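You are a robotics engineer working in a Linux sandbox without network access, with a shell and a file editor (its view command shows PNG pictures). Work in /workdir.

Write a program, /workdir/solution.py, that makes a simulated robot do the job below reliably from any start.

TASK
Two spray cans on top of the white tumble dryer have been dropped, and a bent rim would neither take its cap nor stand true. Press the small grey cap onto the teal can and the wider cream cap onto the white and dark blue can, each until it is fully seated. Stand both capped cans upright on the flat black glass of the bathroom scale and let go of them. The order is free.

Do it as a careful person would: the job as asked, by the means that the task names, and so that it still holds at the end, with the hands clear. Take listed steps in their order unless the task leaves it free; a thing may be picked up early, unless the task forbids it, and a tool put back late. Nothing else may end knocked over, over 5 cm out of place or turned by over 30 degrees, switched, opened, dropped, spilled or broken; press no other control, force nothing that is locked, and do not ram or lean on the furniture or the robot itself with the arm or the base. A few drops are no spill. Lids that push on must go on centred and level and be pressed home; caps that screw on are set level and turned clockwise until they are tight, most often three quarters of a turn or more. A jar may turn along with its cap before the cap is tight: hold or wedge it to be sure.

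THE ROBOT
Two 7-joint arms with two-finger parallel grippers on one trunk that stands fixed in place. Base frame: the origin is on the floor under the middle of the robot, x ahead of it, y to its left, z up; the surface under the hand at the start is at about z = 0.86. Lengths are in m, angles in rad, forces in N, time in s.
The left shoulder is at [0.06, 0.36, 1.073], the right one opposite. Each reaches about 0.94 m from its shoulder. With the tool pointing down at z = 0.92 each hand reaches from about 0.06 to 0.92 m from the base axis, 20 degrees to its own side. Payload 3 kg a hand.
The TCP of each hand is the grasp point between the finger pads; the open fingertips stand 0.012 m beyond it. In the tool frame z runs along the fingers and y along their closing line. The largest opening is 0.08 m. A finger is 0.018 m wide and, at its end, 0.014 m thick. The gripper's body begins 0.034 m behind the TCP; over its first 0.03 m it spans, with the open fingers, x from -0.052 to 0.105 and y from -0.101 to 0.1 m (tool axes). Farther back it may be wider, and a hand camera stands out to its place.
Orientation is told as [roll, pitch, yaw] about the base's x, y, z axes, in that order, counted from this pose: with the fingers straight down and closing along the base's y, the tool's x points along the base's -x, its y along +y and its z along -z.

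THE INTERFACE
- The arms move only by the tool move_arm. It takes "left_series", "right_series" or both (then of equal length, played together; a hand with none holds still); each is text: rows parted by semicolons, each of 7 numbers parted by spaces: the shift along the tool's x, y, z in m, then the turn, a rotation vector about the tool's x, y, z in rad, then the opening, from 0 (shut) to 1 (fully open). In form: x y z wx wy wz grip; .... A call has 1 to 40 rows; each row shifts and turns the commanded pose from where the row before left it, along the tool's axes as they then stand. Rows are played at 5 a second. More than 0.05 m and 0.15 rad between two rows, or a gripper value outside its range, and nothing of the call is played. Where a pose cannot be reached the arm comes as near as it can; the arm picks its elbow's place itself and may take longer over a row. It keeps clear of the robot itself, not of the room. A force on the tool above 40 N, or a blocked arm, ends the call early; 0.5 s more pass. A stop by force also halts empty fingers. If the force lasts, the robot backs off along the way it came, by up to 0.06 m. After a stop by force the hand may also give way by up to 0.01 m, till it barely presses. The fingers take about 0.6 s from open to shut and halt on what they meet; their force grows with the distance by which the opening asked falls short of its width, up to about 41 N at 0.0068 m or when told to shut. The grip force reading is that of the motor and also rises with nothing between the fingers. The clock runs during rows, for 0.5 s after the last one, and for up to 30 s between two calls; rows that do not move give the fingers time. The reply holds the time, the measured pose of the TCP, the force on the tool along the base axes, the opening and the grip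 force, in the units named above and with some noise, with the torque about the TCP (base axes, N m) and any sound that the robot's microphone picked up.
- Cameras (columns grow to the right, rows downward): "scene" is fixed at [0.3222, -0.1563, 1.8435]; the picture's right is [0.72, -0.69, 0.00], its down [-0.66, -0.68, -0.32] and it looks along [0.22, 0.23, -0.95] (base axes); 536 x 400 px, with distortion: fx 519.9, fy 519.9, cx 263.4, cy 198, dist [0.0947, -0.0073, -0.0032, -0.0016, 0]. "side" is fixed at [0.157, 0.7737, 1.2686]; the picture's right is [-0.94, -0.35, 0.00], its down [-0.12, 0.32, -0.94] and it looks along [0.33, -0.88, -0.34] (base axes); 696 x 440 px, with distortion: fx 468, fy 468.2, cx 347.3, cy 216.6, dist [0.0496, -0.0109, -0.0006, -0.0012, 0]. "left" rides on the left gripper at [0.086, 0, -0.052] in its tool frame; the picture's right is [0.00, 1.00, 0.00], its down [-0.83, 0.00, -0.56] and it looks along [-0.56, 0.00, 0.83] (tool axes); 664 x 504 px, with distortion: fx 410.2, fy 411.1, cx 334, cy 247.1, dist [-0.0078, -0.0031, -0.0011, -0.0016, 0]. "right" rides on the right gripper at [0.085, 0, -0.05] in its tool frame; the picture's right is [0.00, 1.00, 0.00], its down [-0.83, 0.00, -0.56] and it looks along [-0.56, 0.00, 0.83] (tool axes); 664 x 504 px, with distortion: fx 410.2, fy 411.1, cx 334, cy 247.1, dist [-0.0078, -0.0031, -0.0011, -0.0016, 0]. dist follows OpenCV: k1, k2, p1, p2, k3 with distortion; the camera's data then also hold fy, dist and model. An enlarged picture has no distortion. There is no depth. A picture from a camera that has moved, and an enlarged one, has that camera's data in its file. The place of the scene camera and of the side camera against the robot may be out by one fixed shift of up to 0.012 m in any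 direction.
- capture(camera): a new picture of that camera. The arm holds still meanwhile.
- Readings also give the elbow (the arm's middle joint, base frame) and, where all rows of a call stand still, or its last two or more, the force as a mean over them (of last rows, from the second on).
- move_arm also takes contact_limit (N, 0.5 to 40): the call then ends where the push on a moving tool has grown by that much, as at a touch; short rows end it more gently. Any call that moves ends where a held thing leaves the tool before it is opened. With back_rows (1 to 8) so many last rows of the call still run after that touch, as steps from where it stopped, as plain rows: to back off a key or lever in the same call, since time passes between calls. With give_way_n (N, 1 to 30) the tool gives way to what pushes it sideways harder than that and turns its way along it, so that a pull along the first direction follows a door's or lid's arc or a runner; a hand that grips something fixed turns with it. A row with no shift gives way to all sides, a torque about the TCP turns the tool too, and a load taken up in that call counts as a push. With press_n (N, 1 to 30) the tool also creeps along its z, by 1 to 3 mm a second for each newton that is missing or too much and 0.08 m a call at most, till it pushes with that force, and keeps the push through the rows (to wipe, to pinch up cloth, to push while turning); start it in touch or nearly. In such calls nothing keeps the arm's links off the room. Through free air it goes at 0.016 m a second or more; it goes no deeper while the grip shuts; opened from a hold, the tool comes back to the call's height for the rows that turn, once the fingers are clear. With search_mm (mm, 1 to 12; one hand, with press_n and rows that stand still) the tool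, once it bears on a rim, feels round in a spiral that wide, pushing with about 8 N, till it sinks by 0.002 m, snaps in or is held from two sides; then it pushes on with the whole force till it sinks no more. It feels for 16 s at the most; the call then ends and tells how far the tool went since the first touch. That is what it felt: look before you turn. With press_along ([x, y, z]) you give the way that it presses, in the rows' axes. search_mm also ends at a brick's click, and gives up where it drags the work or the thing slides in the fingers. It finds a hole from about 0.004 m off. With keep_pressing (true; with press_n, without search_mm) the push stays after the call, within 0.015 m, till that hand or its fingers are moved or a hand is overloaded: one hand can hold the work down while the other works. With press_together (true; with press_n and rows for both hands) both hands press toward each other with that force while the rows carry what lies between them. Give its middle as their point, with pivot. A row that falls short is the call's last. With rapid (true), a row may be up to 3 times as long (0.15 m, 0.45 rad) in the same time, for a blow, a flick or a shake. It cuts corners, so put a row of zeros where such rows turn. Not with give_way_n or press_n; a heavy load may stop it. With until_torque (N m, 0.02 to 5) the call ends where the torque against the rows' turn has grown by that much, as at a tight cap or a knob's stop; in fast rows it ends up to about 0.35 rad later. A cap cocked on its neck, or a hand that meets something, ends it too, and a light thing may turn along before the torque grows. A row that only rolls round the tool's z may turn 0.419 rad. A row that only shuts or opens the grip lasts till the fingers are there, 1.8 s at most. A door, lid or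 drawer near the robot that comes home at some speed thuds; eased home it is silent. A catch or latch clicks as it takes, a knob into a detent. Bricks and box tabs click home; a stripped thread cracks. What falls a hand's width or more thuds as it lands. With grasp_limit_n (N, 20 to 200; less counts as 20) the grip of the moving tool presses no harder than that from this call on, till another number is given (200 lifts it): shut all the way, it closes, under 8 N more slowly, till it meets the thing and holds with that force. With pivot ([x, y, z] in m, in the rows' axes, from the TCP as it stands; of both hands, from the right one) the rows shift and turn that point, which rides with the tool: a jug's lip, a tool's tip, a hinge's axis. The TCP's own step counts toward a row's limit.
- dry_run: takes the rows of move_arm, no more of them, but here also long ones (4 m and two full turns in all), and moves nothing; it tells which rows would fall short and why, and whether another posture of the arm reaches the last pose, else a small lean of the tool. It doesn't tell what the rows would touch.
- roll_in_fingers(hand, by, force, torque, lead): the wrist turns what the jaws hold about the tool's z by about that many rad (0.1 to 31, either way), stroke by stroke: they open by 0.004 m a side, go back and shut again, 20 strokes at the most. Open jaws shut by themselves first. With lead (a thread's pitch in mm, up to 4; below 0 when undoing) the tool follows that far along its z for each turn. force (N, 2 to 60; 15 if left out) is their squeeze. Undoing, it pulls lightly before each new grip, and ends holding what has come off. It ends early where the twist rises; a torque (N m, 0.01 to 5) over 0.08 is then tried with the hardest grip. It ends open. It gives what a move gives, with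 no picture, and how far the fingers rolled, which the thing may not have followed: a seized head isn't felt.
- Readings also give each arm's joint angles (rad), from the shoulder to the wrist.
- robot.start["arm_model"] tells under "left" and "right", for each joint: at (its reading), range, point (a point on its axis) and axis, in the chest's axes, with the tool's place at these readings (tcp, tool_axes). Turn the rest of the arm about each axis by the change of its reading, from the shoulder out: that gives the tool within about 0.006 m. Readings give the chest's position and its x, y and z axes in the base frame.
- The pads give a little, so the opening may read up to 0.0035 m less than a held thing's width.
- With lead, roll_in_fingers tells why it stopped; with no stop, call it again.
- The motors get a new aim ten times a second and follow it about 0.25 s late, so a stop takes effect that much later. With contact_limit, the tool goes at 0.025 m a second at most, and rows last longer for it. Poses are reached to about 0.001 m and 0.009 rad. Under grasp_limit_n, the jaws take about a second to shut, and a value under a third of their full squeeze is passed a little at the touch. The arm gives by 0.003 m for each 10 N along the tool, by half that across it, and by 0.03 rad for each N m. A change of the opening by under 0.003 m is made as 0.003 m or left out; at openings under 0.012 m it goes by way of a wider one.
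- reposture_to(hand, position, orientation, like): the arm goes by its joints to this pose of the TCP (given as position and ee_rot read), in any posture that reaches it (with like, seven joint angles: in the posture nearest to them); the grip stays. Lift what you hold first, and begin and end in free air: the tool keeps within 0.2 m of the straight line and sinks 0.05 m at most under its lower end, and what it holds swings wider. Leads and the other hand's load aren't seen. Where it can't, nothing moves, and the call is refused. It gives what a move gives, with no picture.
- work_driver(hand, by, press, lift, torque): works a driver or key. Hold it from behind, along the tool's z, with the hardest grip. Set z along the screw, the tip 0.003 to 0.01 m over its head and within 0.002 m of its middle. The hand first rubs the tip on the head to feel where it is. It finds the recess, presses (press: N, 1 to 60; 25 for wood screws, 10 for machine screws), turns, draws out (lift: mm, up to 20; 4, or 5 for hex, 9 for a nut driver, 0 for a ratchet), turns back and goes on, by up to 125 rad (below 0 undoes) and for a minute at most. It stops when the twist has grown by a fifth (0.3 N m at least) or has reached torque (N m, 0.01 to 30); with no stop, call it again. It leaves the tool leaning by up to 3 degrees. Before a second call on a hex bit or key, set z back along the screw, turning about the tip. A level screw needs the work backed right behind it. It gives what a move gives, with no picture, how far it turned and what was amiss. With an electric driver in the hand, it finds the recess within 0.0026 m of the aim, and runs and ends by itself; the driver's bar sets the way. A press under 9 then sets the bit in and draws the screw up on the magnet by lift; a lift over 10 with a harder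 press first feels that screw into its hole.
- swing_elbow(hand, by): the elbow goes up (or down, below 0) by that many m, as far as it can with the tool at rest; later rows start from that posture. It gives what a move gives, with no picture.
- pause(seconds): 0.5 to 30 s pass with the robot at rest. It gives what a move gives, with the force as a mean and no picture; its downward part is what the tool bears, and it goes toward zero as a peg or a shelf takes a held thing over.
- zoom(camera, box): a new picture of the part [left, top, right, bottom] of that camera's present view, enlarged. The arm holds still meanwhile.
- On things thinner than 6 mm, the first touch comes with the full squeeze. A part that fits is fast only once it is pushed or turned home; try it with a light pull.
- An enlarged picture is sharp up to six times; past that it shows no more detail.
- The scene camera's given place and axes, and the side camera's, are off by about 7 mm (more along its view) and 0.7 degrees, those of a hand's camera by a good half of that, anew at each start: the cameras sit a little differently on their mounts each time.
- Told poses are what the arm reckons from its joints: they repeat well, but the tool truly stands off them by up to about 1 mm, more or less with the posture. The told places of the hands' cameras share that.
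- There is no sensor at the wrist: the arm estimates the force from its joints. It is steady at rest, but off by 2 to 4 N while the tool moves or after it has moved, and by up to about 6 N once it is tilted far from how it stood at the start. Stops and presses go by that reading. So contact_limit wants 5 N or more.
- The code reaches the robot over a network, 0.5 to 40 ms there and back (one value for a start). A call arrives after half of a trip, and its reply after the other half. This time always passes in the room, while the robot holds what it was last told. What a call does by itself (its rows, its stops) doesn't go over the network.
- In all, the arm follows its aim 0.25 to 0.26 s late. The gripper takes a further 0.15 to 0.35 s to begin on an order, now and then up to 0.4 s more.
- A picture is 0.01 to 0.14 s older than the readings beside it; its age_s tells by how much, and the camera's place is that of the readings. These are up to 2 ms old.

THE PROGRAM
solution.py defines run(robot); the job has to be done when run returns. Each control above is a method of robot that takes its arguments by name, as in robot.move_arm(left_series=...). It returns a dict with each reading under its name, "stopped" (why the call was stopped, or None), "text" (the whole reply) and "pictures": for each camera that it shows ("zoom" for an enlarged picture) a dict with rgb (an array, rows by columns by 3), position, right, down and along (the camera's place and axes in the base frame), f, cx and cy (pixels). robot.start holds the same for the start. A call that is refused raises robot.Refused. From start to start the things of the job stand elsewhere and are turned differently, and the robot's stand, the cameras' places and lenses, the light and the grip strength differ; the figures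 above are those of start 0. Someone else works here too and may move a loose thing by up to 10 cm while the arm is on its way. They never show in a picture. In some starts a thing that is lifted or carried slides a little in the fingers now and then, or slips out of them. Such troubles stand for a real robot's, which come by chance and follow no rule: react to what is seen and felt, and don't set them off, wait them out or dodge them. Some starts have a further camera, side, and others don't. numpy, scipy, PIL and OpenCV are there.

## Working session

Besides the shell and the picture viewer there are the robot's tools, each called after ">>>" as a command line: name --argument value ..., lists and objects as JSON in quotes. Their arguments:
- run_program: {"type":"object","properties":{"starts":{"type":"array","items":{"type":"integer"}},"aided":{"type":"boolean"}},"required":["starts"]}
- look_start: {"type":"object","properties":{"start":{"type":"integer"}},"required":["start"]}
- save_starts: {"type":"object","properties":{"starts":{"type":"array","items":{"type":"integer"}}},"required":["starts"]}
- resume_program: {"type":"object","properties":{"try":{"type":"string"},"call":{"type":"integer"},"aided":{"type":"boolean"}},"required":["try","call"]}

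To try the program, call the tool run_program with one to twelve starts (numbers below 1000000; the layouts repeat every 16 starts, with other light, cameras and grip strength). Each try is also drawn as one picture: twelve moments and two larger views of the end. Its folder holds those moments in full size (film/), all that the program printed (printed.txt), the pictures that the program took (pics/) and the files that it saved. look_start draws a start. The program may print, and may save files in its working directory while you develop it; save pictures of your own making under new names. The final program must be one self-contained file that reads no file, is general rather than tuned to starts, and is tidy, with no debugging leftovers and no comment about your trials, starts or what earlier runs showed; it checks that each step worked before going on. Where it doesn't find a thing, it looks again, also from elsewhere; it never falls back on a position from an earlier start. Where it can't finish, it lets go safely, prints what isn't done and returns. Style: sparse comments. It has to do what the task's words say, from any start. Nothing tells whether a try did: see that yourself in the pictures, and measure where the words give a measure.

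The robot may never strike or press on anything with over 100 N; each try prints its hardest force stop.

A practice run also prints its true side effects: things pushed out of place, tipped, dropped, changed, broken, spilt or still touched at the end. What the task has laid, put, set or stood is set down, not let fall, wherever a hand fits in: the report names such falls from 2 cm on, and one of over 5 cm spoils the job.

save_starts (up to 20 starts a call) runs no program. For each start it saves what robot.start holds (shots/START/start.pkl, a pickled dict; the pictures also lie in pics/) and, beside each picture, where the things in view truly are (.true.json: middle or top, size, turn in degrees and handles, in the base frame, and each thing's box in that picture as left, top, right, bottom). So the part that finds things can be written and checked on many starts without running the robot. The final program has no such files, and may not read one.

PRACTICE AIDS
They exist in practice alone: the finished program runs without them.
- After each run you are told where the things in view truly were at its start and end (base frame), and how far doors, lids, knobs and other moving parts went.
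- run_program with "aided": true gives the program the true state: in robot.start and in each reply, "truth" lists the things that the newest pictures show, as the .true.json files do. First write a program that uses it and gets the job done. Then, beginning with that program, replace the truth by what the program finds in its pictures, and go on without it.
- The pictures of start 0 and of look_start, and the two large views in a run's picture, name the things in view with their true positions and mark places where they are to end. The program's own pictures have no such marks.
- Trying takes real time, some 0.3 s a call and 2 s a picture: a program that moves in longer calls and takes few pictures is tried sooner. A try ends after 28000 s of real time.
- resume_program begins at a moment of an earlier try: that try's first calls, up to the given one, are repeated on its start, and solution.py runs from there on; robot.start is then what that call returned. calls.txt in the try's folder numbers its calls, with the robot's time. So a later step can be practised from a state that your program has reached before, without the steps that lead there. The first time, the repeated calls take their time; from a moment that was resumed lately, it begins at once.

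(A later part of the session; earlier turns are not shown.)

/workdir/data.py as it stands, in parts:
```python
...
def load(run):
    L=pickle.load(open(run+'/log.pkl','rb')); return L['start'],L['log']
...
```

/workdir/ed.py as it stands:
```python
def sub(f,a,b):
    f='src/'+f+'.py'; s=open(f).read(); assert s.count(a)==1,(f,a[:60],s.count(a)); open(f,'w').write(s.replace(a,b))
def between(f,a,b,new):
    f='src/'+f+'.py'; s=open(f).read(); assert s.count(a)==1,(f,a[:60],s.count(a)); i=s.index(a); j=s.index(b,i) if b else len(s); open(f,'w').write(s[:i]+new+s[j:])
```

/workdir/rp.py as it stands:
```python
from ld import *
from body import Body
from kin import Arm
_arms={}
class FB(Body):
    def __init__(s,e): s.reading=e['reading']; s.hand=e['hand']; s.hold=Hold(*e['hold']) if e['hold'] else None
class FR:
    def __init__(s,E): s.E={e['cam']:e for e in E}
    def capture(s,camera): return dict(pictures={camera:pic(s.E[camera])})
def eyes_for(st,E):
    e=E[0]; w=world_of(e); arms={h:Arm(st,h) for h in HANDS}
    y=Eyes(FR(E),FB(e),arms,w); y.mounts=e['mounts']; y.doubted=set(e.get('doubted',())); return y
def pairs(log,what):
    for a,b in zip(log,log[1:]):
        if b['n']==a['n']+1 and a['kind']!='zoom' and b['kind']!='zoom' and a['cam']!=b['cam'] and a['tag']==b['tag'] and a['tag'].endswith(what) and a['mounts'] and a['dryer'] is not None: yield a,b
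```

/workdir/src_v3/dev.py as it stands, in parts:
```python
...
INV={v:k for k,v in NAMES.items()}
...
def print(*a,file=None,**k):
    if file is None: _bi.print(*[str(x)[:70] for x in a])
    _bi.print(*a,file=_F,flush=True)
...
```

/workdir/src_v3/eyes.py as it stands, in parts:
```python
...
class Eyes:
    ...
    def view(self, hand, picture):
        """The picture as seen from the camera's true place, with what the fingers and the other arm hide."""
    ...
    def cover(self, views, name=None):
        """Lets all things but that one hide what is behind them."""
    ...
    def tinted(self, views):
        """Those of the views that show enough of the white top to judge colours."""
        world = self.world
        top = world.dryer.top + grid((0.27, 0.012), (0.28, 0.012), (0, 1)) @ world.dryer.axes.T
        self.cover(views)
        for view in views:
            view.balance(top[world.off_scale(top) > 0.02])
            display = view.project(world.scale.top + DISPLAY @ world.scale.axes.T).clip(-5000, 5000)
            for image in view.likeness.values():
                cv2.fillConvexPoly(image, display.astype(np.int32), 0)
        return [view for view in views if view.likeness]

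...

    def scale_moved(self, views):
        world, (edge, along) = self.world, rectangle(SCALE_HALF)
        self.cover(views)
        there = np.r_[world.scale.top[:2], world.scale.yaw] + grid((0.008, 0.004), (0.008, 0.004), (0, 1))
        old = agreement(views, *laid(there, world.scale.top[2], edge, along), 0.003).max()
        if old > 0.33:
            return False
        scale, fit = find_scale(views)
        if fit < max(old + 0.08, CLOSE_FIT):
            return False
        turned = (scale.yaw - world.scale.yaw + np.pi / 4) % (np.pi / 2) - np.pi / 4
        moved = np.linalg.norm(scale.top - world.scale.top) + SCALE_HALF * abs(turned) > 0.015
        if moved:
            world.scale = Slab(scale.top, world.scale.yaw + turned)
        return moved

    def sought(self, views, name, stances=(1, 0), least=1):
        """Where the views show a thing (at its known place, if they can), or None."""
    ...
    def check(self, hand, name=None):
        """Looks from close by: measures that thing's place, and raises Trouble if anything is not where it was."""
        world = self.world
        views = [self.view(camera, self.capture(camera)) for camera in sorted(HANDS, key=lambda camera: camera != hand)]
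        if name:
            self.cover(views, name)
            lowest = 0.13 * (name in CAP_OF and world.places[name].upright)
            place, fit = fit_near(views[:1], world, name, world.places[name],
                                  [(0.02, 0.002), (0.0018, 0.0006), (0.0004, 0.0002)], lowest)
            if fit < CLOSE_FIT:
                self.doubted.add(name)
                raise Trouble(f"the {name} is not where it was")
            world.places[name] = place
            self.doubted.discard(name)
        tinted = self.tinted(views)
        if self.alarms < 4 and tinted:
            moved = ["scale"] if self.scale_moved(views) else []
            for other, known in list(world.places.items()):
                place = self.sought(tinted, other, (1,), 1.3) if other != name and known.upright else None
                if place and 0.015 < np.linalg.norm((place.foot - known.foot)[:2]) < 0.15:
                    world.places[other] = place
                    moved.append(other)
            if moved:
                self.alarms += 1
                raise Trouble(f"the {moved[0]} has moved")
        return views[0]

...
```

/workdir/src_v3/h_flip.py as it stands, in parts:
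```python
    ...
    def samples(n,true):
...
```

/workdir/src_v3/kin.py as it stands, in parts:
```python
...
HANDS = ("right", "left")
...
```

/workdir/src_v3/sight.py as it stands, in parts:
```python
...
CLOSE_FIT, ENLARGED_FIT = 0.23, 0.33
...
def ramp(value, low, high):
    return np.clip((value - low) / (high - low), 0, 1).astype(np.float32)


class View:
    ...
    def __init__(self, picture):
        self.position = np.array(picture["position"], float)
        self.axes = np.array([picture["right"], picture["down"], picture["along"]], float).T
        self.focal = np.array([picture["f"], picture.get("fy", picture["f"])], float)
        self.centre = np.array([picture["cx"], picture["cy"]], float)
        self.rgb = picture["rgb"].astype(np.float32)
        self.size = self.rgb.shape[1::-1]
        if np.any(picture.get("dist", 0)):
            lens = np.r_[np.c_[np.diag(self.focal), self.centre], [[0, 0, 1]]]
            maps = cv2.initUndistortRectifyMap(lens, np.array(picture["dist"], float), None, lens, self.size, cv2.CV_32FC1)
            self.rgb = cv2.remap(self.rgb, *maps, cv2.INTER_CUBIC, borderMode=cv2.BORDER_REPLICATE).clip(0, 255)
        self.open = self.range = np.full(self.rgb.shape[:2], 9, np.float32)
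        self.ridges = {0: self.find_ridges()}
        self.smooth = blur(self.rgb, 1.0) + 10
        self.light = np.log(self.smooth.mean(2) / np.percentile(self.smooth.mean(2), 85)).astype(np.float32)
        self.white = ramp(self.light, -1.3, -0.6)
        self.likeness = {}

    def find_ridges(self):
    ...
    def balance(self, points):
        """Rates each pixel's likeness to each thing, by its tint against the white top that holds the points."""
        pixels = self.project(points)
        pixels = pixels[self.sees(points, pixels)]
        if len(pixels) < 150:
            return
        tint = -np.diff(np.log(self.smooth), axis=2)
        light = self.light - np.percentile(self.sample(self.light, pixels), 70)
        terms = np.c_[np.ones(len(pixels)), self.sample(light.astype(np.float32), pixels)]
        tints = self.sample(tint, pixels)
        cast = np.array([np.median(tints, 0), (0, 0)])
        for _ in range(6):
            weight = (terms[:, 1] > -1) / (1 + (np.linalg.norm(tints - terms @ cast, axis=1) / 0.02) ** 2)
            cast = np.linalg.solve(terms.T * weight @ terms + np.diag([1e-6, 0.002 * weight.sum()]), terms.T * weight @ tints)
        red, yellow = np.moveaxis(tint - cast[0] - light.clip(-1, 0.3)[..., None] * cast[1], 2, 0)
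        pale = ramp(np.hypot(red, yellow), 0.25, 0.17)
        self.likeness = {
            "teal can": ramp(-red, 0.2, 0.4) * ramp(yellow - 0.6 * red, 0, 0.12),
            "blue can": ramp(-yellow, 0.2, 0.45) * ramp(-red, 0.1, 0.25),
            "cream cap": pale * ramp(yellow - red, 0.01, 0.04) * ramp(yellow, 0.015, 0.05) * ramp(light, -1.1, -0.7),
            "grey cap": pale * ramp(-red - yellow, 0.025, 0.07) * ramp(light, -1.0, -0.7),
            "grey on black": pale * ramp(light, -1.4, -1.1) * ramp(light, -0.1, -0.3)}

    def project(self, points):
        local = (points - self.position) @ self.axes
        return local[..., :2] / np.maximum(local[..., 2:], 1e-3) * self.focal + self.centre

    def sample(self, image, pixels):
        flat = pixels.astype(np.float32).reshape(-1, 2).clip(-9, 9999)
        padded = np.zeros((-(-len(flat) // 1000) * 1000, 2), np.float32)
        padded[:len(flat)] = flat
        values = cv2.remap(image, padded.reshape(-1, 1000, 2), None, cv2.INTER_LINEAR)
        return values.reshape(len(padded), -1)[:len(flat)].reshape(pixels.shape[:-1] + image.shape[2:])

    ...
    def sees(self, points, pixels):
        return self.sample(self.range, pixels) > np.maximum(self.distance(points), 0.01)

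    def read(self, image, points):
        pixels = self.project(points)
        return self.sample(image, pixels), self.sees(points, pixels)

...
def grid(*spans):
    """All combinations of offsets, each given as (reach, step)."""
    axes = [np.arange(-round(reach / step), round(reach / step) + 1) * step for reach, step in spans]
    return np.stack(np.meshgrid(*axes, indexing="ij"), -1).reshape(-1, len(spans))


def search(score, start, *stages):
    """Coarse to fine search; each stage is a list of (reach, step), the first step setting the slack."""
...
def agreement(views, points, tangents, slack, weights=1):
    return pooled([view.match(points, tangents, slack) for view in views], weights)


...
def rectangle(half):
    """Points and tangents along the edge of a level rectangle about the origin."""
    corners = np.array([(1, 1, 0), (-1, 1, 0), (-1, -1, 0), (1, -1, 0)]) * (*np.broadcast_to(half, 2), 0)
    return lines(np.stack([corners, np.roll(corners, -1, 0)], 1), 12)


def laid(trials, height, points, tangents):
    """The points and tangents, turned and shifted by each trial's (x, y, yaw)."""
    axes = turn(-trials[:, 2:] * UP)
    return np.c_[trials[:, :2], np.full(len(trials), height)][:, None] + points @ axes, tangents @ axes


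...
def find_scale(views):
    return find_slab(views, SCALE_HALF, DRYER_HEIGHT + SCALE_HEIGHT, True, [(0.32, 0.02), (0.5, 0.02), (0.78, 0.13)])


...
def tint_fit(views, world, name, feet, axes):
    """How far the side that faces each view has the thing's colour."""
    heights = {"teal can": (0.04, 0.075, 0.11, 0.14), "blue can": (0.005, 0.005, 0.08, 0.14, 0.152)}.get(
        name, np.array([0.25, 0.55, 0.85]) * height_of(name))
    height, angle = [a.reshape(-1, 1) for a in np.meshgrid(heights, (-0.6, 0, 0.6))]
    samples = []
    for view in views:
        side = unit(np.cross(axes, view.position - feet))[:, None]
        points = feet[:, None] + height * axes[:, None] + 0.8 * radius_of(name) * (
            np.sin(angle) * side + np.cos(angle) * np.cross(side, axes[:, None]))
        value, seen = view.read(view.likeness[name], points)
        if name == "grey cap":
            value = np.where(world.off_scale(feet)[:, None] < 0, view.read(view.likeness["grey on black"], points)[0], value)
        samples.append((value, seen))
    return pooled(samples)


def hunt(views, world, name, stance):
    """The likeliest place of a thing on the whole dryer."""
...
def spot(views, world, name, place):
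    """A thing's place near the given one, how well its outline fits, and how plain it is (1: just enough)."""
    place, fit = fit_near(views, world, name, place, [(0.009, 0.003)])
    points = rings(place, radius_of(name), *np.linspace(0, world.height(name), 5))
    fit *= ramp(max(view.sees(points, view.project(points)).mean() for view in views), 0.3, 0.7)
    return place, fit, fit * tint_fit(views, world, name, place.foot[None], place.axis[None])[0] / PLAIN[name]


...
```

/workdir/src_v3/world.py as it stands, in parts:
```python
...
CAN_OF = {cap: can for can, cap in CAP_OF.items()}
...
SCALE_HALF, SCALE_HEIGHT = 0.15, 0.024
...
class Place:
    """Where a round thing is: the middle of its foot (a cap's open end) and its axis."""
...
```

```bash
cd /workdir; grep SURVEY runs/024_start370/trace.txt | cut -c1-260; grep -B1 "SURVEY\|scale has" runs/024_start369/trace.txt | cut -c1-200 | head -14; cat ov2.py | head -40; cat > t6.py <<'E'
from rp import *
d=pickle.load(open('runs/024_start370/log.pkl','rb'))
ims=[pic(e)['rgb'] for e in d['log'][:8] if e['kind']!='zoom']
L=d['log']; idx=[0,1,2,5]
cv2.imwrite('m.png',np.vstack([np.hstack([pic(L[i])['rgb'] for i in idx[k:k+2]]) for k in (0,2)])[...,::-1])
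E
python t6.py
```

```text
    SURVEY ('missing', ['grey cap'], [0.595, 0.239, 0.874], ['teal can [0.616, 0.012, 0.95] e[4.1, -1.4, 9.5] t0', 'blue can [0.732, -0.115, 0.948] e[2.3, 0.9, 0.5] t0', 'cream cap [0.697, 0.011, 0.876]'])
    SURVEY ('missing', ['grey cap'], [0.595, 0.239, 0.874], [])
    SURVEY ('missing', ['grey cap'], [0.595, 0.239, 0.874], [])
    SURVEY ('missing', ['grey cap'], [0.595, 0.239, 0.874], [])
    SURVEY ('missing', ['grey cap'], [0.595, 0.239, 0.874], [])
    SURVEY ('missing', ['grey cap'], [0.595, 0.239, 0.874], ['teal can [0.616, 0.012, 0.95] e[4.1, -1.4, 9.5] t0', 'blue can [0.632, 0.159, 0.972] e[2.5, 0.6, 0.5] t0'])
    SURVEY ('missing', ['grey cap'], [0.595, 0.239, 0.874], [])
    SURVEY ('missing', [], [0.595, 0.239, 0.874], ['grey cap [0.474, -0.12, 0.87] e[4.3, 0.4, 0.5] t0'])
    SURVEY ('missing', [], [0.595, 0.239, 0.874], ['teal can [0.523, 0.158, 0.974] e[3.5, 0.1, 9.5] t0', 'blue can [0.632, 0.159, 0.972] e[2.5, 0.6, 0.5] t0'])
3 _run_module_as_main/_run_code/recover/wait r 9.3 [0.3298, -0.3994, 1.3001] [-0.0, -0.35, 0.85] F [0.2, -1.4, 1.3] g 0.08 0.0 
    SURVEY ('missing', [], [0.601, 0.242, 0.874], ['teal can [0.586, -0.058, 0.95] e[-1.5, 0.2, 9.5] t0', 'blue can [0.679, -0.109, 0.948] e[-1.6, 2.0, 0.5] t0', 'cream cap [0.704, 0.011, 0.876] e[-1.
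--
9 take/travel/move l 25.2 [0.5175, -0.1184, 0.9355] [0.0, 0.26, -1.61] F [0.8, -1.2, 0.6] g 0.08 0.1 
Setback: the scale has moved
--
14 recover/park/move l 36.1 [0.3302, 0.5606, 1.2992] [-0.0, -0.35, -0.85] F [0.4, 1.1, -0.6] g 0.08 0.1 
    SURVEY ('missing', [], [0.606, 0.214, 0.874], ['teal can [0.586, -0.058, 0.95] e[-1.5, 0.2, 9.5] t0', 'blue can [0.679, -0.109, 0.948] e[-1.6, 2.0, 0.5] t0', 'cream cap [0.701, 0.011, 0.876] e[-4.
--
27 cap/approach/travel/move l 61.0 [0.6038, -0.0822, 1.0963] [0.0, 0.26, -0.95] F [0.0, 1.1, -1.6] g 0.0331 27.2 
Setback: the scale has moved
--
31 recover/park/move l 70.5 [0.3306, 0.5603, 1.2989] [-0.0, -0.35, -0.85] F [-0.2, -1.2, -0.8] g 0.0331 27.7 
    SURVEY ('missing', [], [0.6, 0.234, 0.874], ['teal can [0.588, -0.055, 0.95] e[-0.1, 3.0, 9.5] t0', 'blue can [0.679, -0.109, 0.948] e[-1.6, 2.0, 0.5] t0', 'cream cap [0.701, 0.011, 0.876] e[-4.4,
from ov import *
PROF={'teal can':[(0,.0267,1),(.0247,.0267,1),(.151,.0267,0),(.166,.0226,1),(.172,.0179,1),(.172,.0162,0),(.1792,.0162,1),(.1792,.003,0),(.183,.003,0),(.183,.0069,0),(.1972,.0069,1)],
'blue can':[(0,.0272,1),(.16,.0272,1),(.164,.0272,0),(.1756,.0204,0),(.181,.016,0),(.1825,.016,1),(.1825,.013,1),(.1825,.008,0),(.1927,.008,1)],
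'grey cap':[(0,.0188,1),(.0408,.0188,1)],'cream cap':[(0,.0278,1),(.0497,.0278,0),(.0518,.0267,1)]}
def crop(v,pts,w,size=420):
    px=v.project(pts[w>0]); c=(px.min(0)+px.max(0))/2; k=size/(np.ptp(px,axis=0).max()*1.25)
    M=np.array([[k,0,size/2-k*c[0]],[0,k,size/2-k*c[1]]]); im=cv2.warpAffine(v.rgb[...,::-1].astype(np.uint8),M,(size,size),flags=cv2.INTER_CUBIC)
    for x,y in px@M[:,:2].T+M[:,2]: cv2.circle(im,(int(round(x*16)),int(round(y*16))),14,(0,0,255),-1,cv2.LINE_AA,4)
    return im
def sheet(ims,cols,out='m.png'):
    while len(ims)%cols: ims.append(0*ims[0])
    cv2.imwrite(out,np.vstack([np.hstack(ims[i:i+cols]) for i in range(0,len(ims),cols)]))
if __name__=='__main__':
  ims=[]
  for n in ('cream cap','blue can'):
    for r in RUNS[::4]:
        st,log=load(r); M=mounts(st,log)
        e=[e for e in log if e['cam'] in HANDS and e['tag']=='close '+n and n in e['places'] and n not in e['capped']][0]
        v,w=prep(M,e,n); f=e['places'][n][0]; pts,t,w=outline(PROF[n],f,UP,v.position,36)
        if n in CAP_OF: w=w*(pts[:,2]>f[2]+.13)
        b,s=search(lambda g,sl:agreement([v],pts+np.c_[g,0*g[:,0]][:,None],t,sl,w),[0,0],[(.003,.0006)]*2,[(.0006,.00015)]*2)
        pts=pts+np.r_[b,0]; ims.append(crop(v,pts,w*v.sees(pts,v.project(pts)))); print(n,b.round(4),round(s,2))
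  sheet(ims,4)
```

View /workdir/m.png

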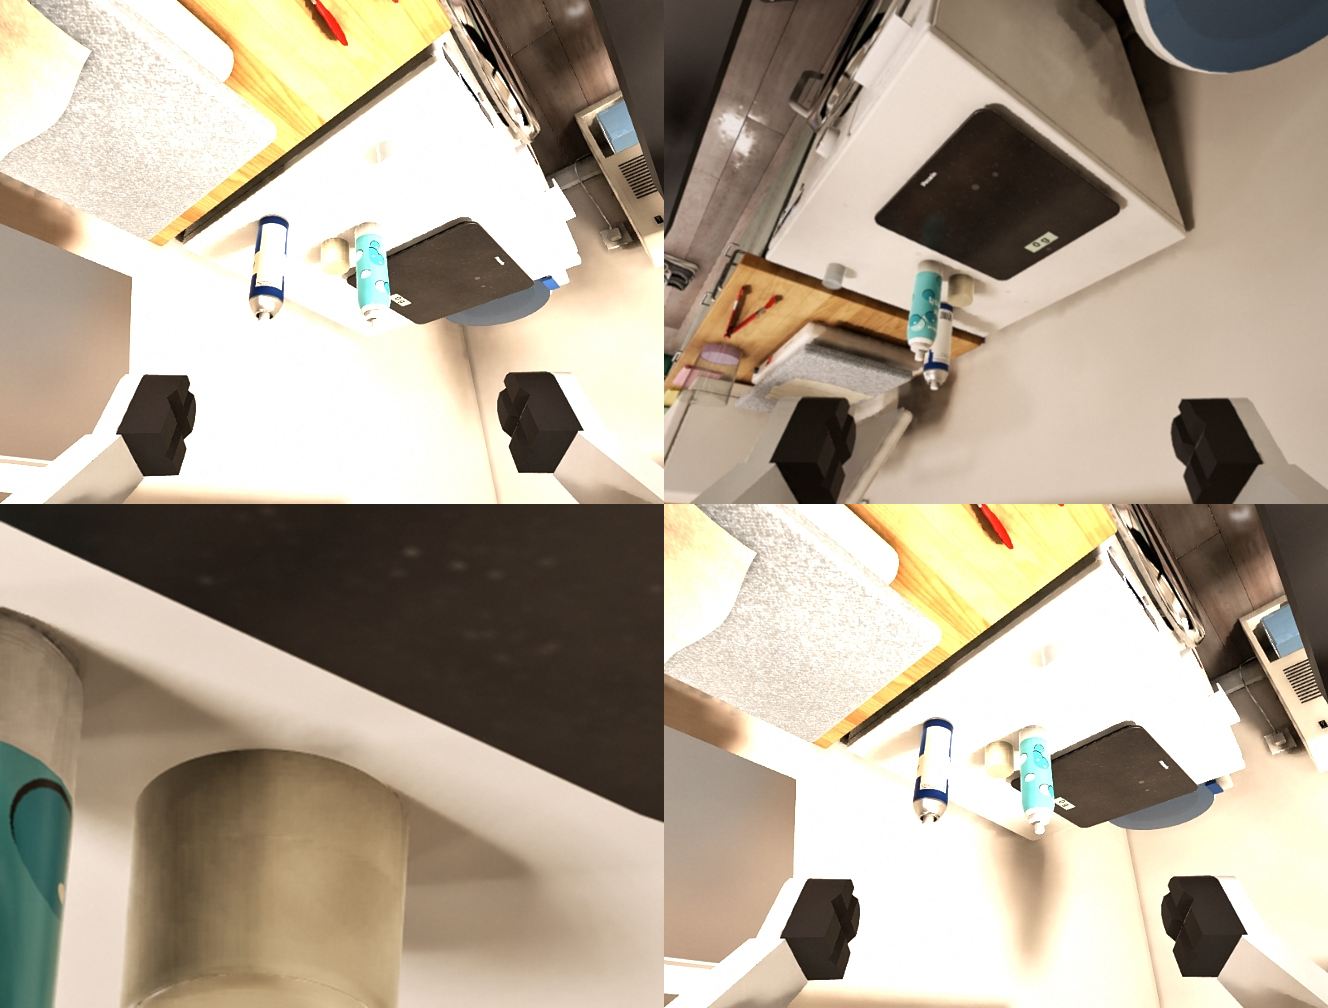

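```bash
cd /workdir; grep -A8 "NEXT_STEP ('grey" runs/024_start370/trace.txt | cut -c1-200 | grep "CHECK\|HELD"; grep "HELD\|CHECK [a-z]" runs/024_start370/trace.txt | cut -c1-130 | tail -14; cat > t6.py <<'E'
from rp import *
import glob
d=pickle.load(open('runs/024_start370/log.pkl','rb'))
L=[e for e in d['log'] if e['cam']=='right' and e['hand']=='right' and e['tag'].endswith('check')]
L=L[-4:]; print([e['tag'] for e in L])
im=np.vstack([np.hstack([pic(e)['rgb'] for e in L[k:k+2]]) for k in (0,2)])[...,::-1]
cv2.imwrite('m.png',cv2.resize(im,None,fx=.75,fy=.75,interpolation=cv2.INTER_AREA))
o=[]
for f in sorted(glob.glob('runs/0[12]*/log.pkl')):
    try: d=pickle.load(open(f,'rb'))
    except Exception: continue
    for h in HANDS:
        E=[e for e in d['log'] if e['cam']==h and e['kind']!='zoom'][:1]
        if E: o.append(((pic(E[0])['rgb'].min(2)>245).mean().round(2),f[5:18],h))
print(len(o),sorted(o)[::-1][:12])
E
python t6.py
```

```text
    CHECK None
    CHECK grey cap [0.47, -0.12, 0.87] e[-0.3, 0.0, 0.5] t0
    HELD ('blue can [0.631, 0.159, 0.991] e[0.6, 0.6, 0.1] t0', 'd', [0.0, 0.0, 0.0], 'tip', 0.0)
    CHECK blue can [0.629, 0.159, 0.972] e[-0.5, 0.6, 0.5] t0
    CHECK grey cap [0.47, -0.12, 0.87] e[-0.3, 0.0, 0.5] t0
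    CHECK teal can [0.612, 0.013, 0.95] e[-0.1, 0.4, 9.5] t0
    HELD ('grey cap [0.629, 0.037, 1.088] e[-0.2, -0.6, 0.6] t1', 'd', [0.0, 0.0, 3.0], 'tip', -0.0)
    CHECK teal can [0.614, 0.014, 0.95] e[-0.5, 0.2, 9.5] t0
    CHECK teal can [0.615, 0.014, 0.95] e[0.1, 0.2, 9.5] t0
    HELD ('teal can [0.615, 0.015, 0.97] e[0.4, 0.6, 10.3] t0', 'd', [-1.8, 0.0, -1.5], 'tip', -0.015)
    HELD ('teal can [0.566, 0.021, 0.972] e[1.0, 0.2, 10.2] t0', 'd', [-1.8, 0.0, -1.5], 'tip', -0.015)
    HELD ('teal can [0.513, 0.028, 0.98] e[-0.1, 0.2, 11.3] t0', 'd', [-1.8, 0.0, -1.5], 'tip', -0.015)
    HELD ('teal can [0.491, 0.054, 0.992] e[1.6, -0.2, 9.2] t0', 'd', [-2.8, 0.0, -0.0], 'tip', -0.015)
    HELD ('teal can [0.505, 0.106, 0.994] e[0.8, 0.5, 10.7] t0', 'd', [-1.8, 0.0, -1.5], 'tip', -0.015)
    HELD ('teal can [0.52, 0.158, 0.994] e[0.6, -0.3, 10.2] t0', 'd', [-1.8, 0.0, -1.5], 'tip', -0.015)
    CHECK teal can [0.52, 0.158, 0.974] e[0.5, 0.1, 9.5] t0
['take/check', 'take/check', 'cap/approach/check', 'cap/check']
154 [(np.float64(0.35), '024_start370/', 'right'), (np.float64(0.14), '015_start123/', 'left'), (np.float64(0.14), '012_start123/', 'left'), (np.float64(0.06), '018_start309/', 'left'), (np.float64(0.03), '015_start123/', 'right'), (np.float64(0.03), '015_start106/', 'right'), (np.float64(0.03), '012_start123/', 'right'), (np.float64(0.01), '024_start360/', 'right'), (np.float64(0.01), '023_start357/', 'left'), (np.float64(0.01), '023_start356/', 'left'), (np.float64(0.01), '023_start353/', 'left'), (np.float64(0.01), '021_start1004', 'left')]
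```

View /workdir/m.png

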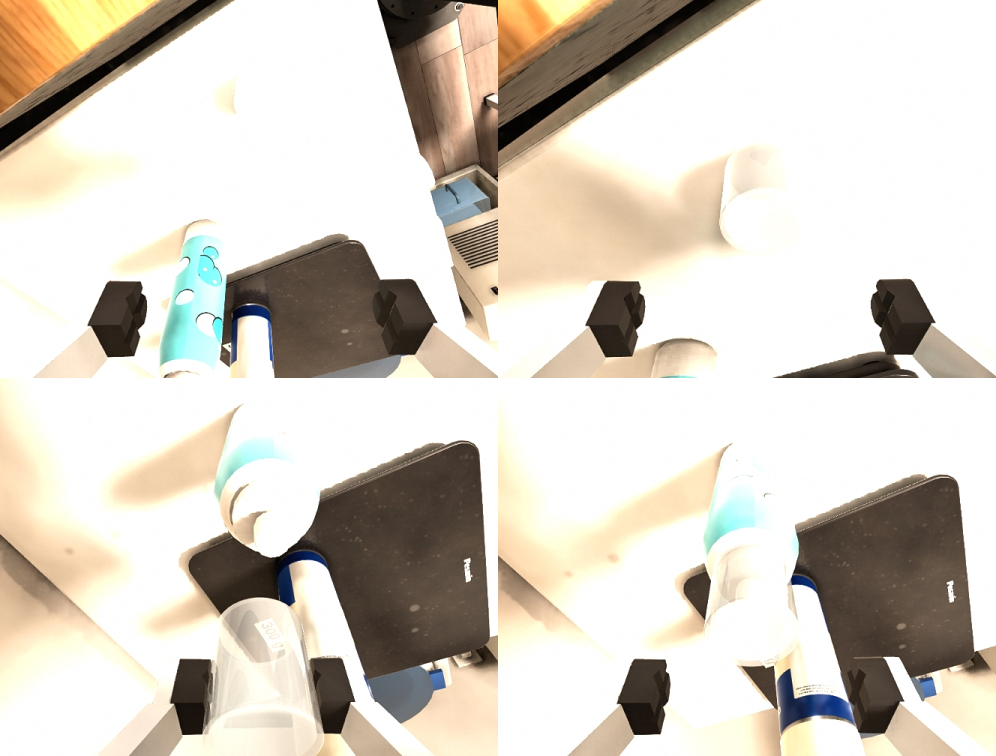

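```bash
cd /workdir; export OMP_NUM_THREADS=1; cat > t6.py <<'E'
from rp import *
from sight import *
import glob
for f in sys.argv[1:]:
  d=pickle.load(open(f'runs/{f}/log.pkl','rb')); st=d['start']; log=d['log']
  ref=[e for e in log if e['mounts'] and e['dryer'] is not None and len(e['places'])>=3][0]
  for e in log[:2]:
    for k in('mounts','dryer','scale','places'): e[k]=ref[k]
  for a,b in list(pairs(log,'survey'))[:8]:
    y=eyes_for(st,[a,b]); w=y.world; n='grey cap'; w.places.pop(n,None); t=b['truth'][INV[n]]['centre']
    if t[2]>.9: continue
    views=y.tinted([y.view(h,y.capture(h)) for h in HANDS]); y.cover(views,n); o=[]
    for V in [views]+[[v] for v in views]:
        p,fit,pl=spot(V,w,n,Place((t[0],t[1],.85))); g=spot(V,w,n,hunt(V,w,n,1))
        o.append('fit %.2f plain %.2f hunt %d %.2f'%(fit,pl,np.linalg.norm(g[0].foot[:2]-t[:2])<.015,g[2]))
    print(f,a['n'],' | '.join(o))
E
python t6.py 024_start370 015_start123 018_start309 024_start361
```

```text
024_start370 4 fit 0.17 plain 0.24 hunt 0 0.34 | fit 0.09 plain 0.00 hunt 0 0.73 | fit 0.30 plain 1.04 hunt 1 0.94
024_start370 8 fit 0.18 plain 0.59 hunt 1 0.58 | fit 0.10 plain 0.00 hunt 0 0.18 | fit 0.30 plain 1.99 hunt 1 1.96
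024_start370 12 fit 0.25 plain 0.73 hunt 1 0.73 | fit 0.09 plain 0.00 hunt 0 0.61 | fit 0.40 plain 2.38 hunt 1 2.38
024_start370 16 fit 0.19 plain 0.23 hunt 1 0.22 | fit 0.14 plain 0.00 hunt 0 0.10 | fit 0.29 plain 0.84 hunt 1 0.80
024_start370 20 fit 0.21 plain 0.65 hunt 1 0.64 | fit 0.12 plain 0.00 hunt 0 0.64 | fit 0.34 plain 2.13 hunt 1 2.29
024_start370 76 fit 0.18 plain 0.24 hunt 0 0.35 | fit 0.09 plain 0.00 hunt 0 0.71 | fit 0.30 plain 0.98 hunt 1 0.95
024_start370 79 fit 0.19 plain 0.36 hunt 1 0.34 | fit 0.10 plain 0.00 hunt 0 0.59 | fit 0.30 plain 1.17 hunt 1 1.14
024_start370 83 fit 0.27 plain 1.21 hunt 1 1.21 | fit 0.12 plain 0.00 hunt 0 0.66 | fit 0.41 plain 3.71 hunt 1 3.69
015_start123 4 fit 0.41 plain 3.76 hunt 1 3.82 | fit 0.47 plain 4.25 hunt 1 4.41 | fit 0.37 plain 3.35 hunt 1 3.34
018_start309 4 fit 0.37 plain 3.08 hunt 1 3.12 | fit 0.47 plain 3.99 hunt 1 4.02 | fit 0.29 plain 2.27 hunt 1 2.32
024_start361 4 fit 0.33 plain 3.01 hunt 1 3.00 | fit 0.43 plain 3.93 hunt 1 3.87 | fit 0.32 plain 2.91 hunt 1 2.98
```

```bash
cd /workdir; export OMP_NUM_THREADS=1; cat > ev16.py <<'E'
from rp import *
from sight import *
import glob
F=sorted(glob.glob('runs/018*/log.pkl')+glob.glob('runs/02[0134]*/log.pkl'))[int(sys.argv[1])::2]; R=[]
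for f in F:
    d=pickle.load(open(f,'rb')); st=d['start']; log=d['log']
    P=[p for p in pairs(log,'survey') if len(p[0]['capped'])==2 and len(p[0]['places'])==2]
    if P:
        y=eyes_for(st,P[-1]); w=y.world; views=y.tinted([y.view(h,y.capture(h)) for h in HANDS]); y.cover(views)
        for n in CAN_OF:
            R.append(('absent',n,f[5:18],[max(spot(V,w,n,hunt(V,w,n,s))[2]*(1 if s else .7) for s in (1,0)) for V in [views]+[[v] for v in views]]))
    ref=[e for e in log if e['mounts'] and e['dryer'] is not None and len(e['places'])>=3][0]
    for e in log[:2]:
        for k in('mounts','dryer','scale','places'): e[k]=ref[k]
    y=eyes_for(st,log[:2]); w=y.world; views=y.tinted([y.view(h,y.capture(h)) for h in HANDS])
    for n,p in list(w.places.items()):
        y.cover(views,n); R.append(('there',n,f[5:18],[spot(V,w,n,p)[2] for V in [views]+[[v] for v in views]]))
pickle.dump(R,open(f'o{int(sys.argv[1])+1}.pkl','wb'))
E
(python ev16.py 0 & python ev16.py 1; wait); python - <<'E'
import pickle,numpy as np
R=pickle.load(open('o1.pkl','rb'))+pickle.load(open('o2.pkl','rb'))
for kind in('absent','there'):
    for n in sorted({r[1] for r in R if r[0]==kind}):
        A=[r for r in R if r[:2]==(kind,n)]; p=np.array([r[3][0] for r in A]); s=np.array([max(r[3][1:]) for r in A])
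        k=slice(-6,None) if kind=='absent' else slice(0,6)
        print(kind,n,len(A),'pooled',np.sort(p)[k].round(2),'single',np.sort(s)[k].round(2),'median',np.median(p).round(2))
E
```

```text
absent cream cap 44 pooled [0.35 0.37 0.49 0.6  0.63 0.8 ] single [0.64 0.64 1.   1.02 1.28 1.41] median 0.06
absent grey cap 44 pooled [0.6  0.6  0.68 0.68 0.74 0.8 ] single [1.18 1.25 1.71 1.82 2.4  2.54] median 0.4
there blue can 48 pooled [0.   1.81 1.95 2.32 2.39 2.88] single [0.   5.2  6.42 6.45 6.64 6.75] median 4.65
there cream cap 48 pooled [0.   0.13 0.39 1.53 1.9  1.92] single [0.   0.6  0.66 2.7  3.08 3.11] median 4.31
there grey cap 47 pooled [1.09 1.63 1.89 2.1  2.19 2.31] single [1.98 2.67 2.93 2.94 3.04 3.05] median 3.01
there teal can 48 pooled [0.   0.24 0.53 2.7  3.74 4.07] single [0.   0.45 0.68 4.64 4.74 5.07] median 5.01
```

```bash
cd /workdir; export OMP_NUM_THREADS=1; cat > e.py <<'E'
from ed import *
sub('sight',"""        self.likeness = {}
""","""        self.glare = ramp(self.smooth.min(2), 240, 255)
        self.likeness = {}
""")
sub('sight',"""        samples.append((value, seen))
""","""        samples.append((value, seen * (1 - view.read(view.glare, points)[0])))
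""")
E
python e.py; python t6.py 024_start370 015_start123 018_start309 024_start361 | cut -c1-60; cat > t7.py <<'E'
from rp import *
from sight import *
d=pickle.load(open('runs/024_start369/log.pkl','rb')); st=d['start']; log=d['log']; ims=[]
for a,b in pairs(log,'check'):
    if a['n'] in (10,28):
        y=eyes_for(st,[a,b]); w=y.world; views=[y.view(e['cam'],pic(e)) for e in(a,b)]; y.cover(views); edge,along=rectangle(SCALE_HALF)
        T=np.array([[*w.scale.top[:2],w.scale.yaw],[.605,.24,0]]); s,fit=find_scale(views); T=np.r_[T,[[*s.top[:2],s.yaw]]]
        print(T,agreement(views,*laid(T,.874,edge,along),.003),[agreement([v],*laid(T,.874,edge,along),.003) for v in views])
        for v in views:
            im=v.rgb[...,::-1].astype(np.uint8).copy()
            for t,c in zip(T,[(0,0,255),(0,255,0),(255,0,0)]):
                P=laid(t[None],.874,edge,along)[0][0]; px=v.project(P)
                for p in px[v.sees(P,px)]: cv2.circle(im,(int(p[0]),int(p[1])),3,c,-1)
            ims.append(im)
cv2.imwrite('m.png',cv2.resize(np.vstack([np.hstack(ims[:2]),np.hstack(ims[2:])]),None,fx=.8,fy=.8,interpolation=cv2.INTER_AREA))
E
python t7.py; sed -n '/^def find_scale/,/^def refine/p' src/sight.py
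```

```text
024_start370 4 fit 0.17 plain 0.32 hunt 1 0.34 | fit 0.09 pl
024_start370 8 fit 0.18 plain 1.03 hunt 1 1.01 | fit 0.10 pl
024_start370 12 fit 0.25 plain 0.95 hunt 1 0.94 | fit 0.09 p
024_start370 16 fit 0.19 plain 0.28 hunt 1 0.28 | fit 0.14 p
024_start370 20 fit 0.21 plain 0.76 hunt 1 0.78 | fit 0.12 p
024_start370 76 fit 0.18 plain 0.34 hunt 0 0.35 | fit 0.09 p
024_start370 79 fit 0.19 plain 0.63 hunt 1 0.60 | fit 0.10 p
024_start370 83 fit 0.27 plain 1.53 hunt 1 1.52 | fit 0.12 p
015_start123 4 fit 0.41 plain 3.76 hunt 1 3.82 | fit 0.47 pl
018_start309 4 fit 0.37 plain 3.08 hunt 1 3.12 | fit 0.47 pl
024_start361 4 fit 0.33 plain 3.01 hunt 1 3.00 | fit 0.43 pl
[[ 0.601  0.242  0.005]
 [ 0.605  0.24   0.   ]
 [ 0.606  0.214 -0.02 ]] [0.136 0.191 0.292] [array([0., 0., 0.]), array([0.188, 0.263, 0.403])]
[[ 0.606  0.214 -0.02 ]
 [ 0.605  0.24   0.   ]
 [ 0.6    0.234  0.02 ]] [0.22  0.396 0.454] [array([0.033, 0.194, 0.251]), array([0.29 , 0.453, 0.519])]
def find_scale(views):
    return find_slab(views, SCALE_HALF, DRYER_HEIGHT + SCALE_HEIGHT, True, [(0.32, 0.02), (0.5, 0.02), (0.78, 0.13)])


def square_up(views, pivots, world):
    """Fits the dryer, the scale and each camera's turn about its pivot to all views at once."""
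    slabs, edges = (world.dryer, world.scale), (rectangle(DRYER_HALF), rectangle(SCALE_HALF))

    def score(trials, slack):
        parts = [laid(trials[:, 3 * k:3 * k + 3], slabs[k].top[2], *edges[k]) for k in (0, 1)]
        points, tangents = [np.concatenate(part, 1) for part in zip(*parts)]
        total = -(trials[:, 6:] ** 2 * np.tile((150, 600), len(views))).sum(1)
        for k, (view, pivot) in enumerate(zip(views, pivots)):
            twist = trials[:, 6 + 2 * k:8 + 2 * k] @ view.axes[:, :2].T
            facing = (np.cross(tangents, UP) * (view.position - points)).sum(-1)
            total += agreement([view], points - np.cross(twist[:, None], points - pivot), tangents, slack, facing < 0.15)
        return total

    start = np.r_[world.dryer.top[:2], world.dryer.yaw, world.scale.top[:2], world.scale.yaw, np.zeros(2 * len(views))]
    best, _ = refine(score, start, [0.006, 0.006, 0.01] * 2 + [0.005] * 2 * len(views), np.geomspace(0.01, 0.002, 24))
    world.dryer, world.scale = [Slab((*best[3 * k:3 * k + 2], slabs[k].top[2]), best[3 * k + 2]) for k in (0, 1)]
    return [turn(view.axes[:, :2] @ twist) for view, twist in zip(views, best[6:].reshape(-1, 2))]


def refine(score, start, spread, slacks):
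```

View /workdir/m.png

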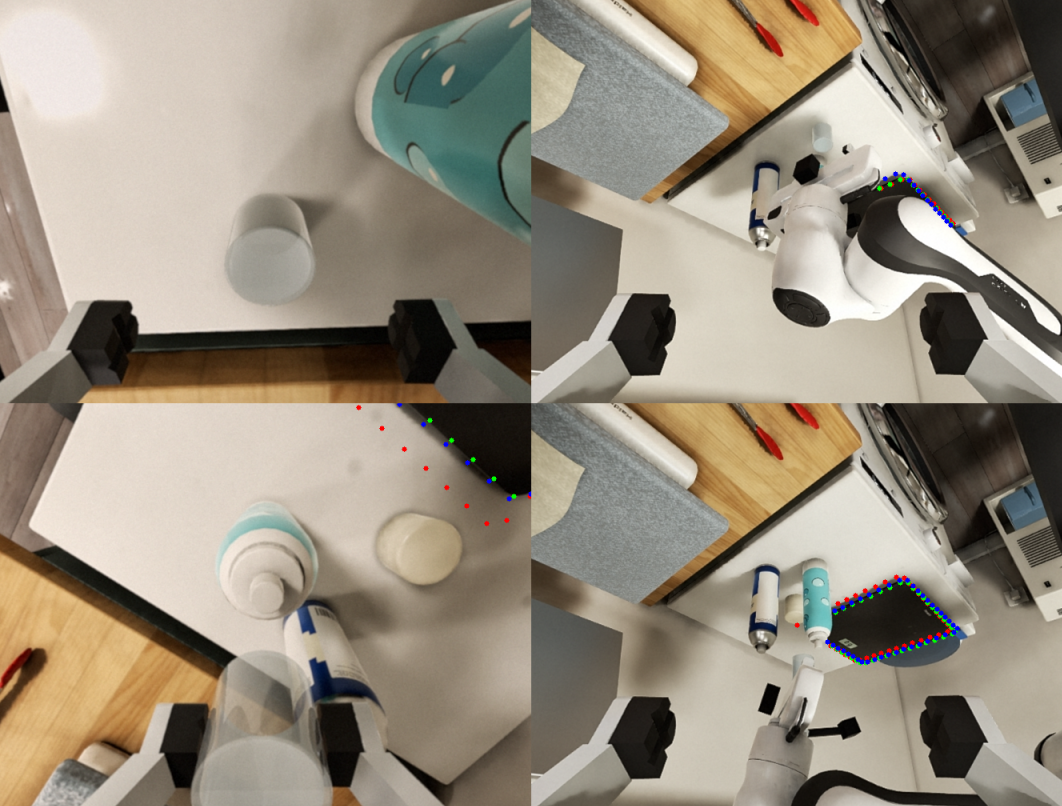

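```bash
cd /workdir; export OMP_NUM_THREADS=1; cat > e.py <<'E'
from ed import *
sub('sight',"""        self.glare = ramp(self.smooth.min(2), 240, 255)
        self.likeness = {}
""","""        self.likeness, self.glare = {}, 0
""")
sub('sight',"""        samples.append((value, seen * (1 - view.read(view.glare, points)[0])))
""","""        samples.append((value, seen))
""")
sub('sight',"""        tint = -np.diff(np.log(self.smooth), axis=2)
""","""        self.glare = (self.sample(self.rgb, pixels).min(1) > 240).mean()
        tint = -np.diff(np.log(self.smooth), axis=2)
""")
sub('eyes',"""        world = self.world
        self.cover(views, name)
        if name in world.places:
            place, fit, plain""","""        world = self.world
        if name in CAN_OF:
            views = [view for view in views if view.glare < 0.4 + min(other.glare for other in views)]
        self.cover(views, name)
        if name in world.places:
            place, fit, plain""")
between('eyes',"    def scale_moved(self, views):","        turned = (scale.yaw",'''    def scale_moved(self, views, enough=1):
        """Follows the scale if it shows elsewhere; a fit that good at its known place spares the search."""
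        world, (edge, along) = self.world, rectangle(SCALE_HALF)
        self.cover(views)
        there = np.r_[world.scale.top[:2], world.scale.yaw] + grid((0.008, 0.004), (0.008, 0.004), (0, 1))
        old = agreement(views, *laid(there, world.scale.top[2], edge, along), 0.003).max()
        if old > enough:
            return False
        scale, fit = find_scale(views)
        shown = sum(view.read(view.white, scale.top + edge @ scale.axes.T)[1].mean() for view in views)
        if fit < max(old + 0.08, CLOSE_FIT) or shown < 0.55:
            return False
''')
sub('eyes','self.scale_moved(views) else []','self.scale_moved(views, 0.33) else []')
E
python e.py; cat > t7.py <<'E'
from rp import *
from sight import *
import glob
for f in sorted(glob.glob('runs/02[34]*/log.pkl'))[int(sys.argv[1])::2]:
    d=pickle.load(open(f,'rb')); st=d['start']; log=d['log']; o=[]
    for a,b in list(pairs(log,'survey')):
        y=eyes_for(st,[a,b]); w=y.world; old=w.scale.top; views=[y.view(e['cam'],pic(e)) for e in(a,b)]
        if y.scale_moved(views): o.append(('survey',a['n'],old.round(3).tolist(),w.scale.top.round(3).tolist()))
    if f[-11:-8] in('369','353'):
      for a,b in list(pairs(log,'check')):
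        y=eyes_for(st,[a,b]); w=y.world; old=w.scale.top; views=[y.view(e['cam'],pic(e)) for e in(a,b)]
        if y.scale_moved(views,.33): o.append(('check',a['n'],old.round(3).tolist(),w.scale.top.round(3).tolist()))
    if '370' in f:
      for a,b in list(pairs(log,'survey'))[:7]:
        y=eyes_for(st,[a,b]); w=y.world; views=y.tinted([y.view(e['cam'],pic(e)) for e in(a,b)]); w.places.pop('grey cap',None); p=y.sought(views,'grey cap'); o.append((np.round([v.glare for v in views],2).tolist(),p and p.foot.round(3).tolist()))
    if o: print(f[5:18],o)
E
(python t7.py 0 & python t7.py 1; wait)
```

```text
024_start370/ [([0.94, 0.0], [0.474, -0.126, 0.85]), ([0.88, 0.0], [0.474, -0.12, 0.85]), ([0.92, 0.0], None), ([0.91, 0.0], [0.47, -0.149, 0.869]), ([0.94, 0.0], None), ([0.86, 0.0], [0.474, -0.123, 0.85]), ([0.89, 0.0], [0.474, -0.12, 0.85])]
023_start353/ [('check', 36, [0.632, 0.267, 0.874], [0.6, 0.234, 0.874])]
024_start369/ [('survey', 15, [0.606, 0.214, 0.874], [0.6, 0.24, 0.874]), ('check', 28, [0.606, 0.214, 0.874], [0.6, 0.234, 0.874])]
```

```bash
cd /workdir && ls && ls src && wc -l src/*.py && cat build.py
```

```text
a.txt
b.txt
base.py
build.py
cal0.py
cal1.py
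cal2.py
col0.py
col1.py
data.py
e.py
ed.py
ev1.py
ev10.py
ev11.py
ev12.py
ev13.py
ev14.py
ev15.py
ev16.py
ev2.py
ev3.py
ev4.py
ev5.py
ev6.py
ev7.py
ev8.py
ev9.py
final_a.py
grid.py
lay.py
lay2.py
ld.py
m.png
m2.png
m_left.png
m_right.png
m_scene.png
m_side.png
mont.py
o1.pkl
o2.pkl
ov.py
ov2.py
pads.npy
pics
prof.pkl
prof.py
rep.py
rp.py
runs
shots
slides.py
sm.pkl
smp.py
solution.py
src
src_v1
src_v2
src_v3
start0
t1.py
t2.py
t3.py
t4.py
t5.py
t6.py
t7.py
tab.py
tr.sh
v1.py
v2.py
v3.py
v4.py
v5.py
v6.py
v7.py
v8.py
v9.py
body.py
dev.py
eyes.py
eyes_truth.py
h_drop.py
h_fall.py
h_flip.py
h_move.py
h_samp.py
h_zoom.py
head.txt
job.py
kin.py
plan.py
sight.py
world.py
   109 src/body.py
    52 src/dev.py
   193 src/eyes.py
    34 src/eyes_truth.py
    13 src/h_drop.py
    56 src/h_fall.py
    45 src/h_flip.py
    23 src/h_move.py
    38 src/h_samp.py
    19 src/h_zoom.py
   336 src/job.py
   114 src/kin.py
   367 src/plan.py
   440 src/sight.py
   167 src/world.py
  2006 total
import sys,re
mode=sys.argv[1]
mods=['kin','world','plan','body']+(['eyes_truth'] if mode=='truth' else ['sight','eyes'])+['job']+([] if mode=='final' else ['dev'])+sys.argv[2:]
local=('kin','world','plan','body','eyes','sight','job')
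imports=[];parts=[]
for m in mods:
    out=[]
    for l in open(f'src/{m}.py').read().split('\n'):
        if re.match(r'(from|import) ',l):
            if l.split()[1] not in local and l not in imports: imports.append(l)
        else: out.append(l)
    parts.append('\n'.join(out).strip('\n'))
std=sorted(l for l in imports if l.split()[1] in('copy','collections','itertools'))
rest=sorted((l for l in imports if l not in std),key=lambda l:(l.startswith('from'),l))
head=open('src/head.txt').read() if mode=='final' else ''
open('solution.py','w').write(head+'\n'.join(sorted(std,key=lambda l:l.startswith('from')))+'\n\n'+'\n'.join(rest)+'\n\n'+'\n\n\n'.join(parts)+'\n')
```

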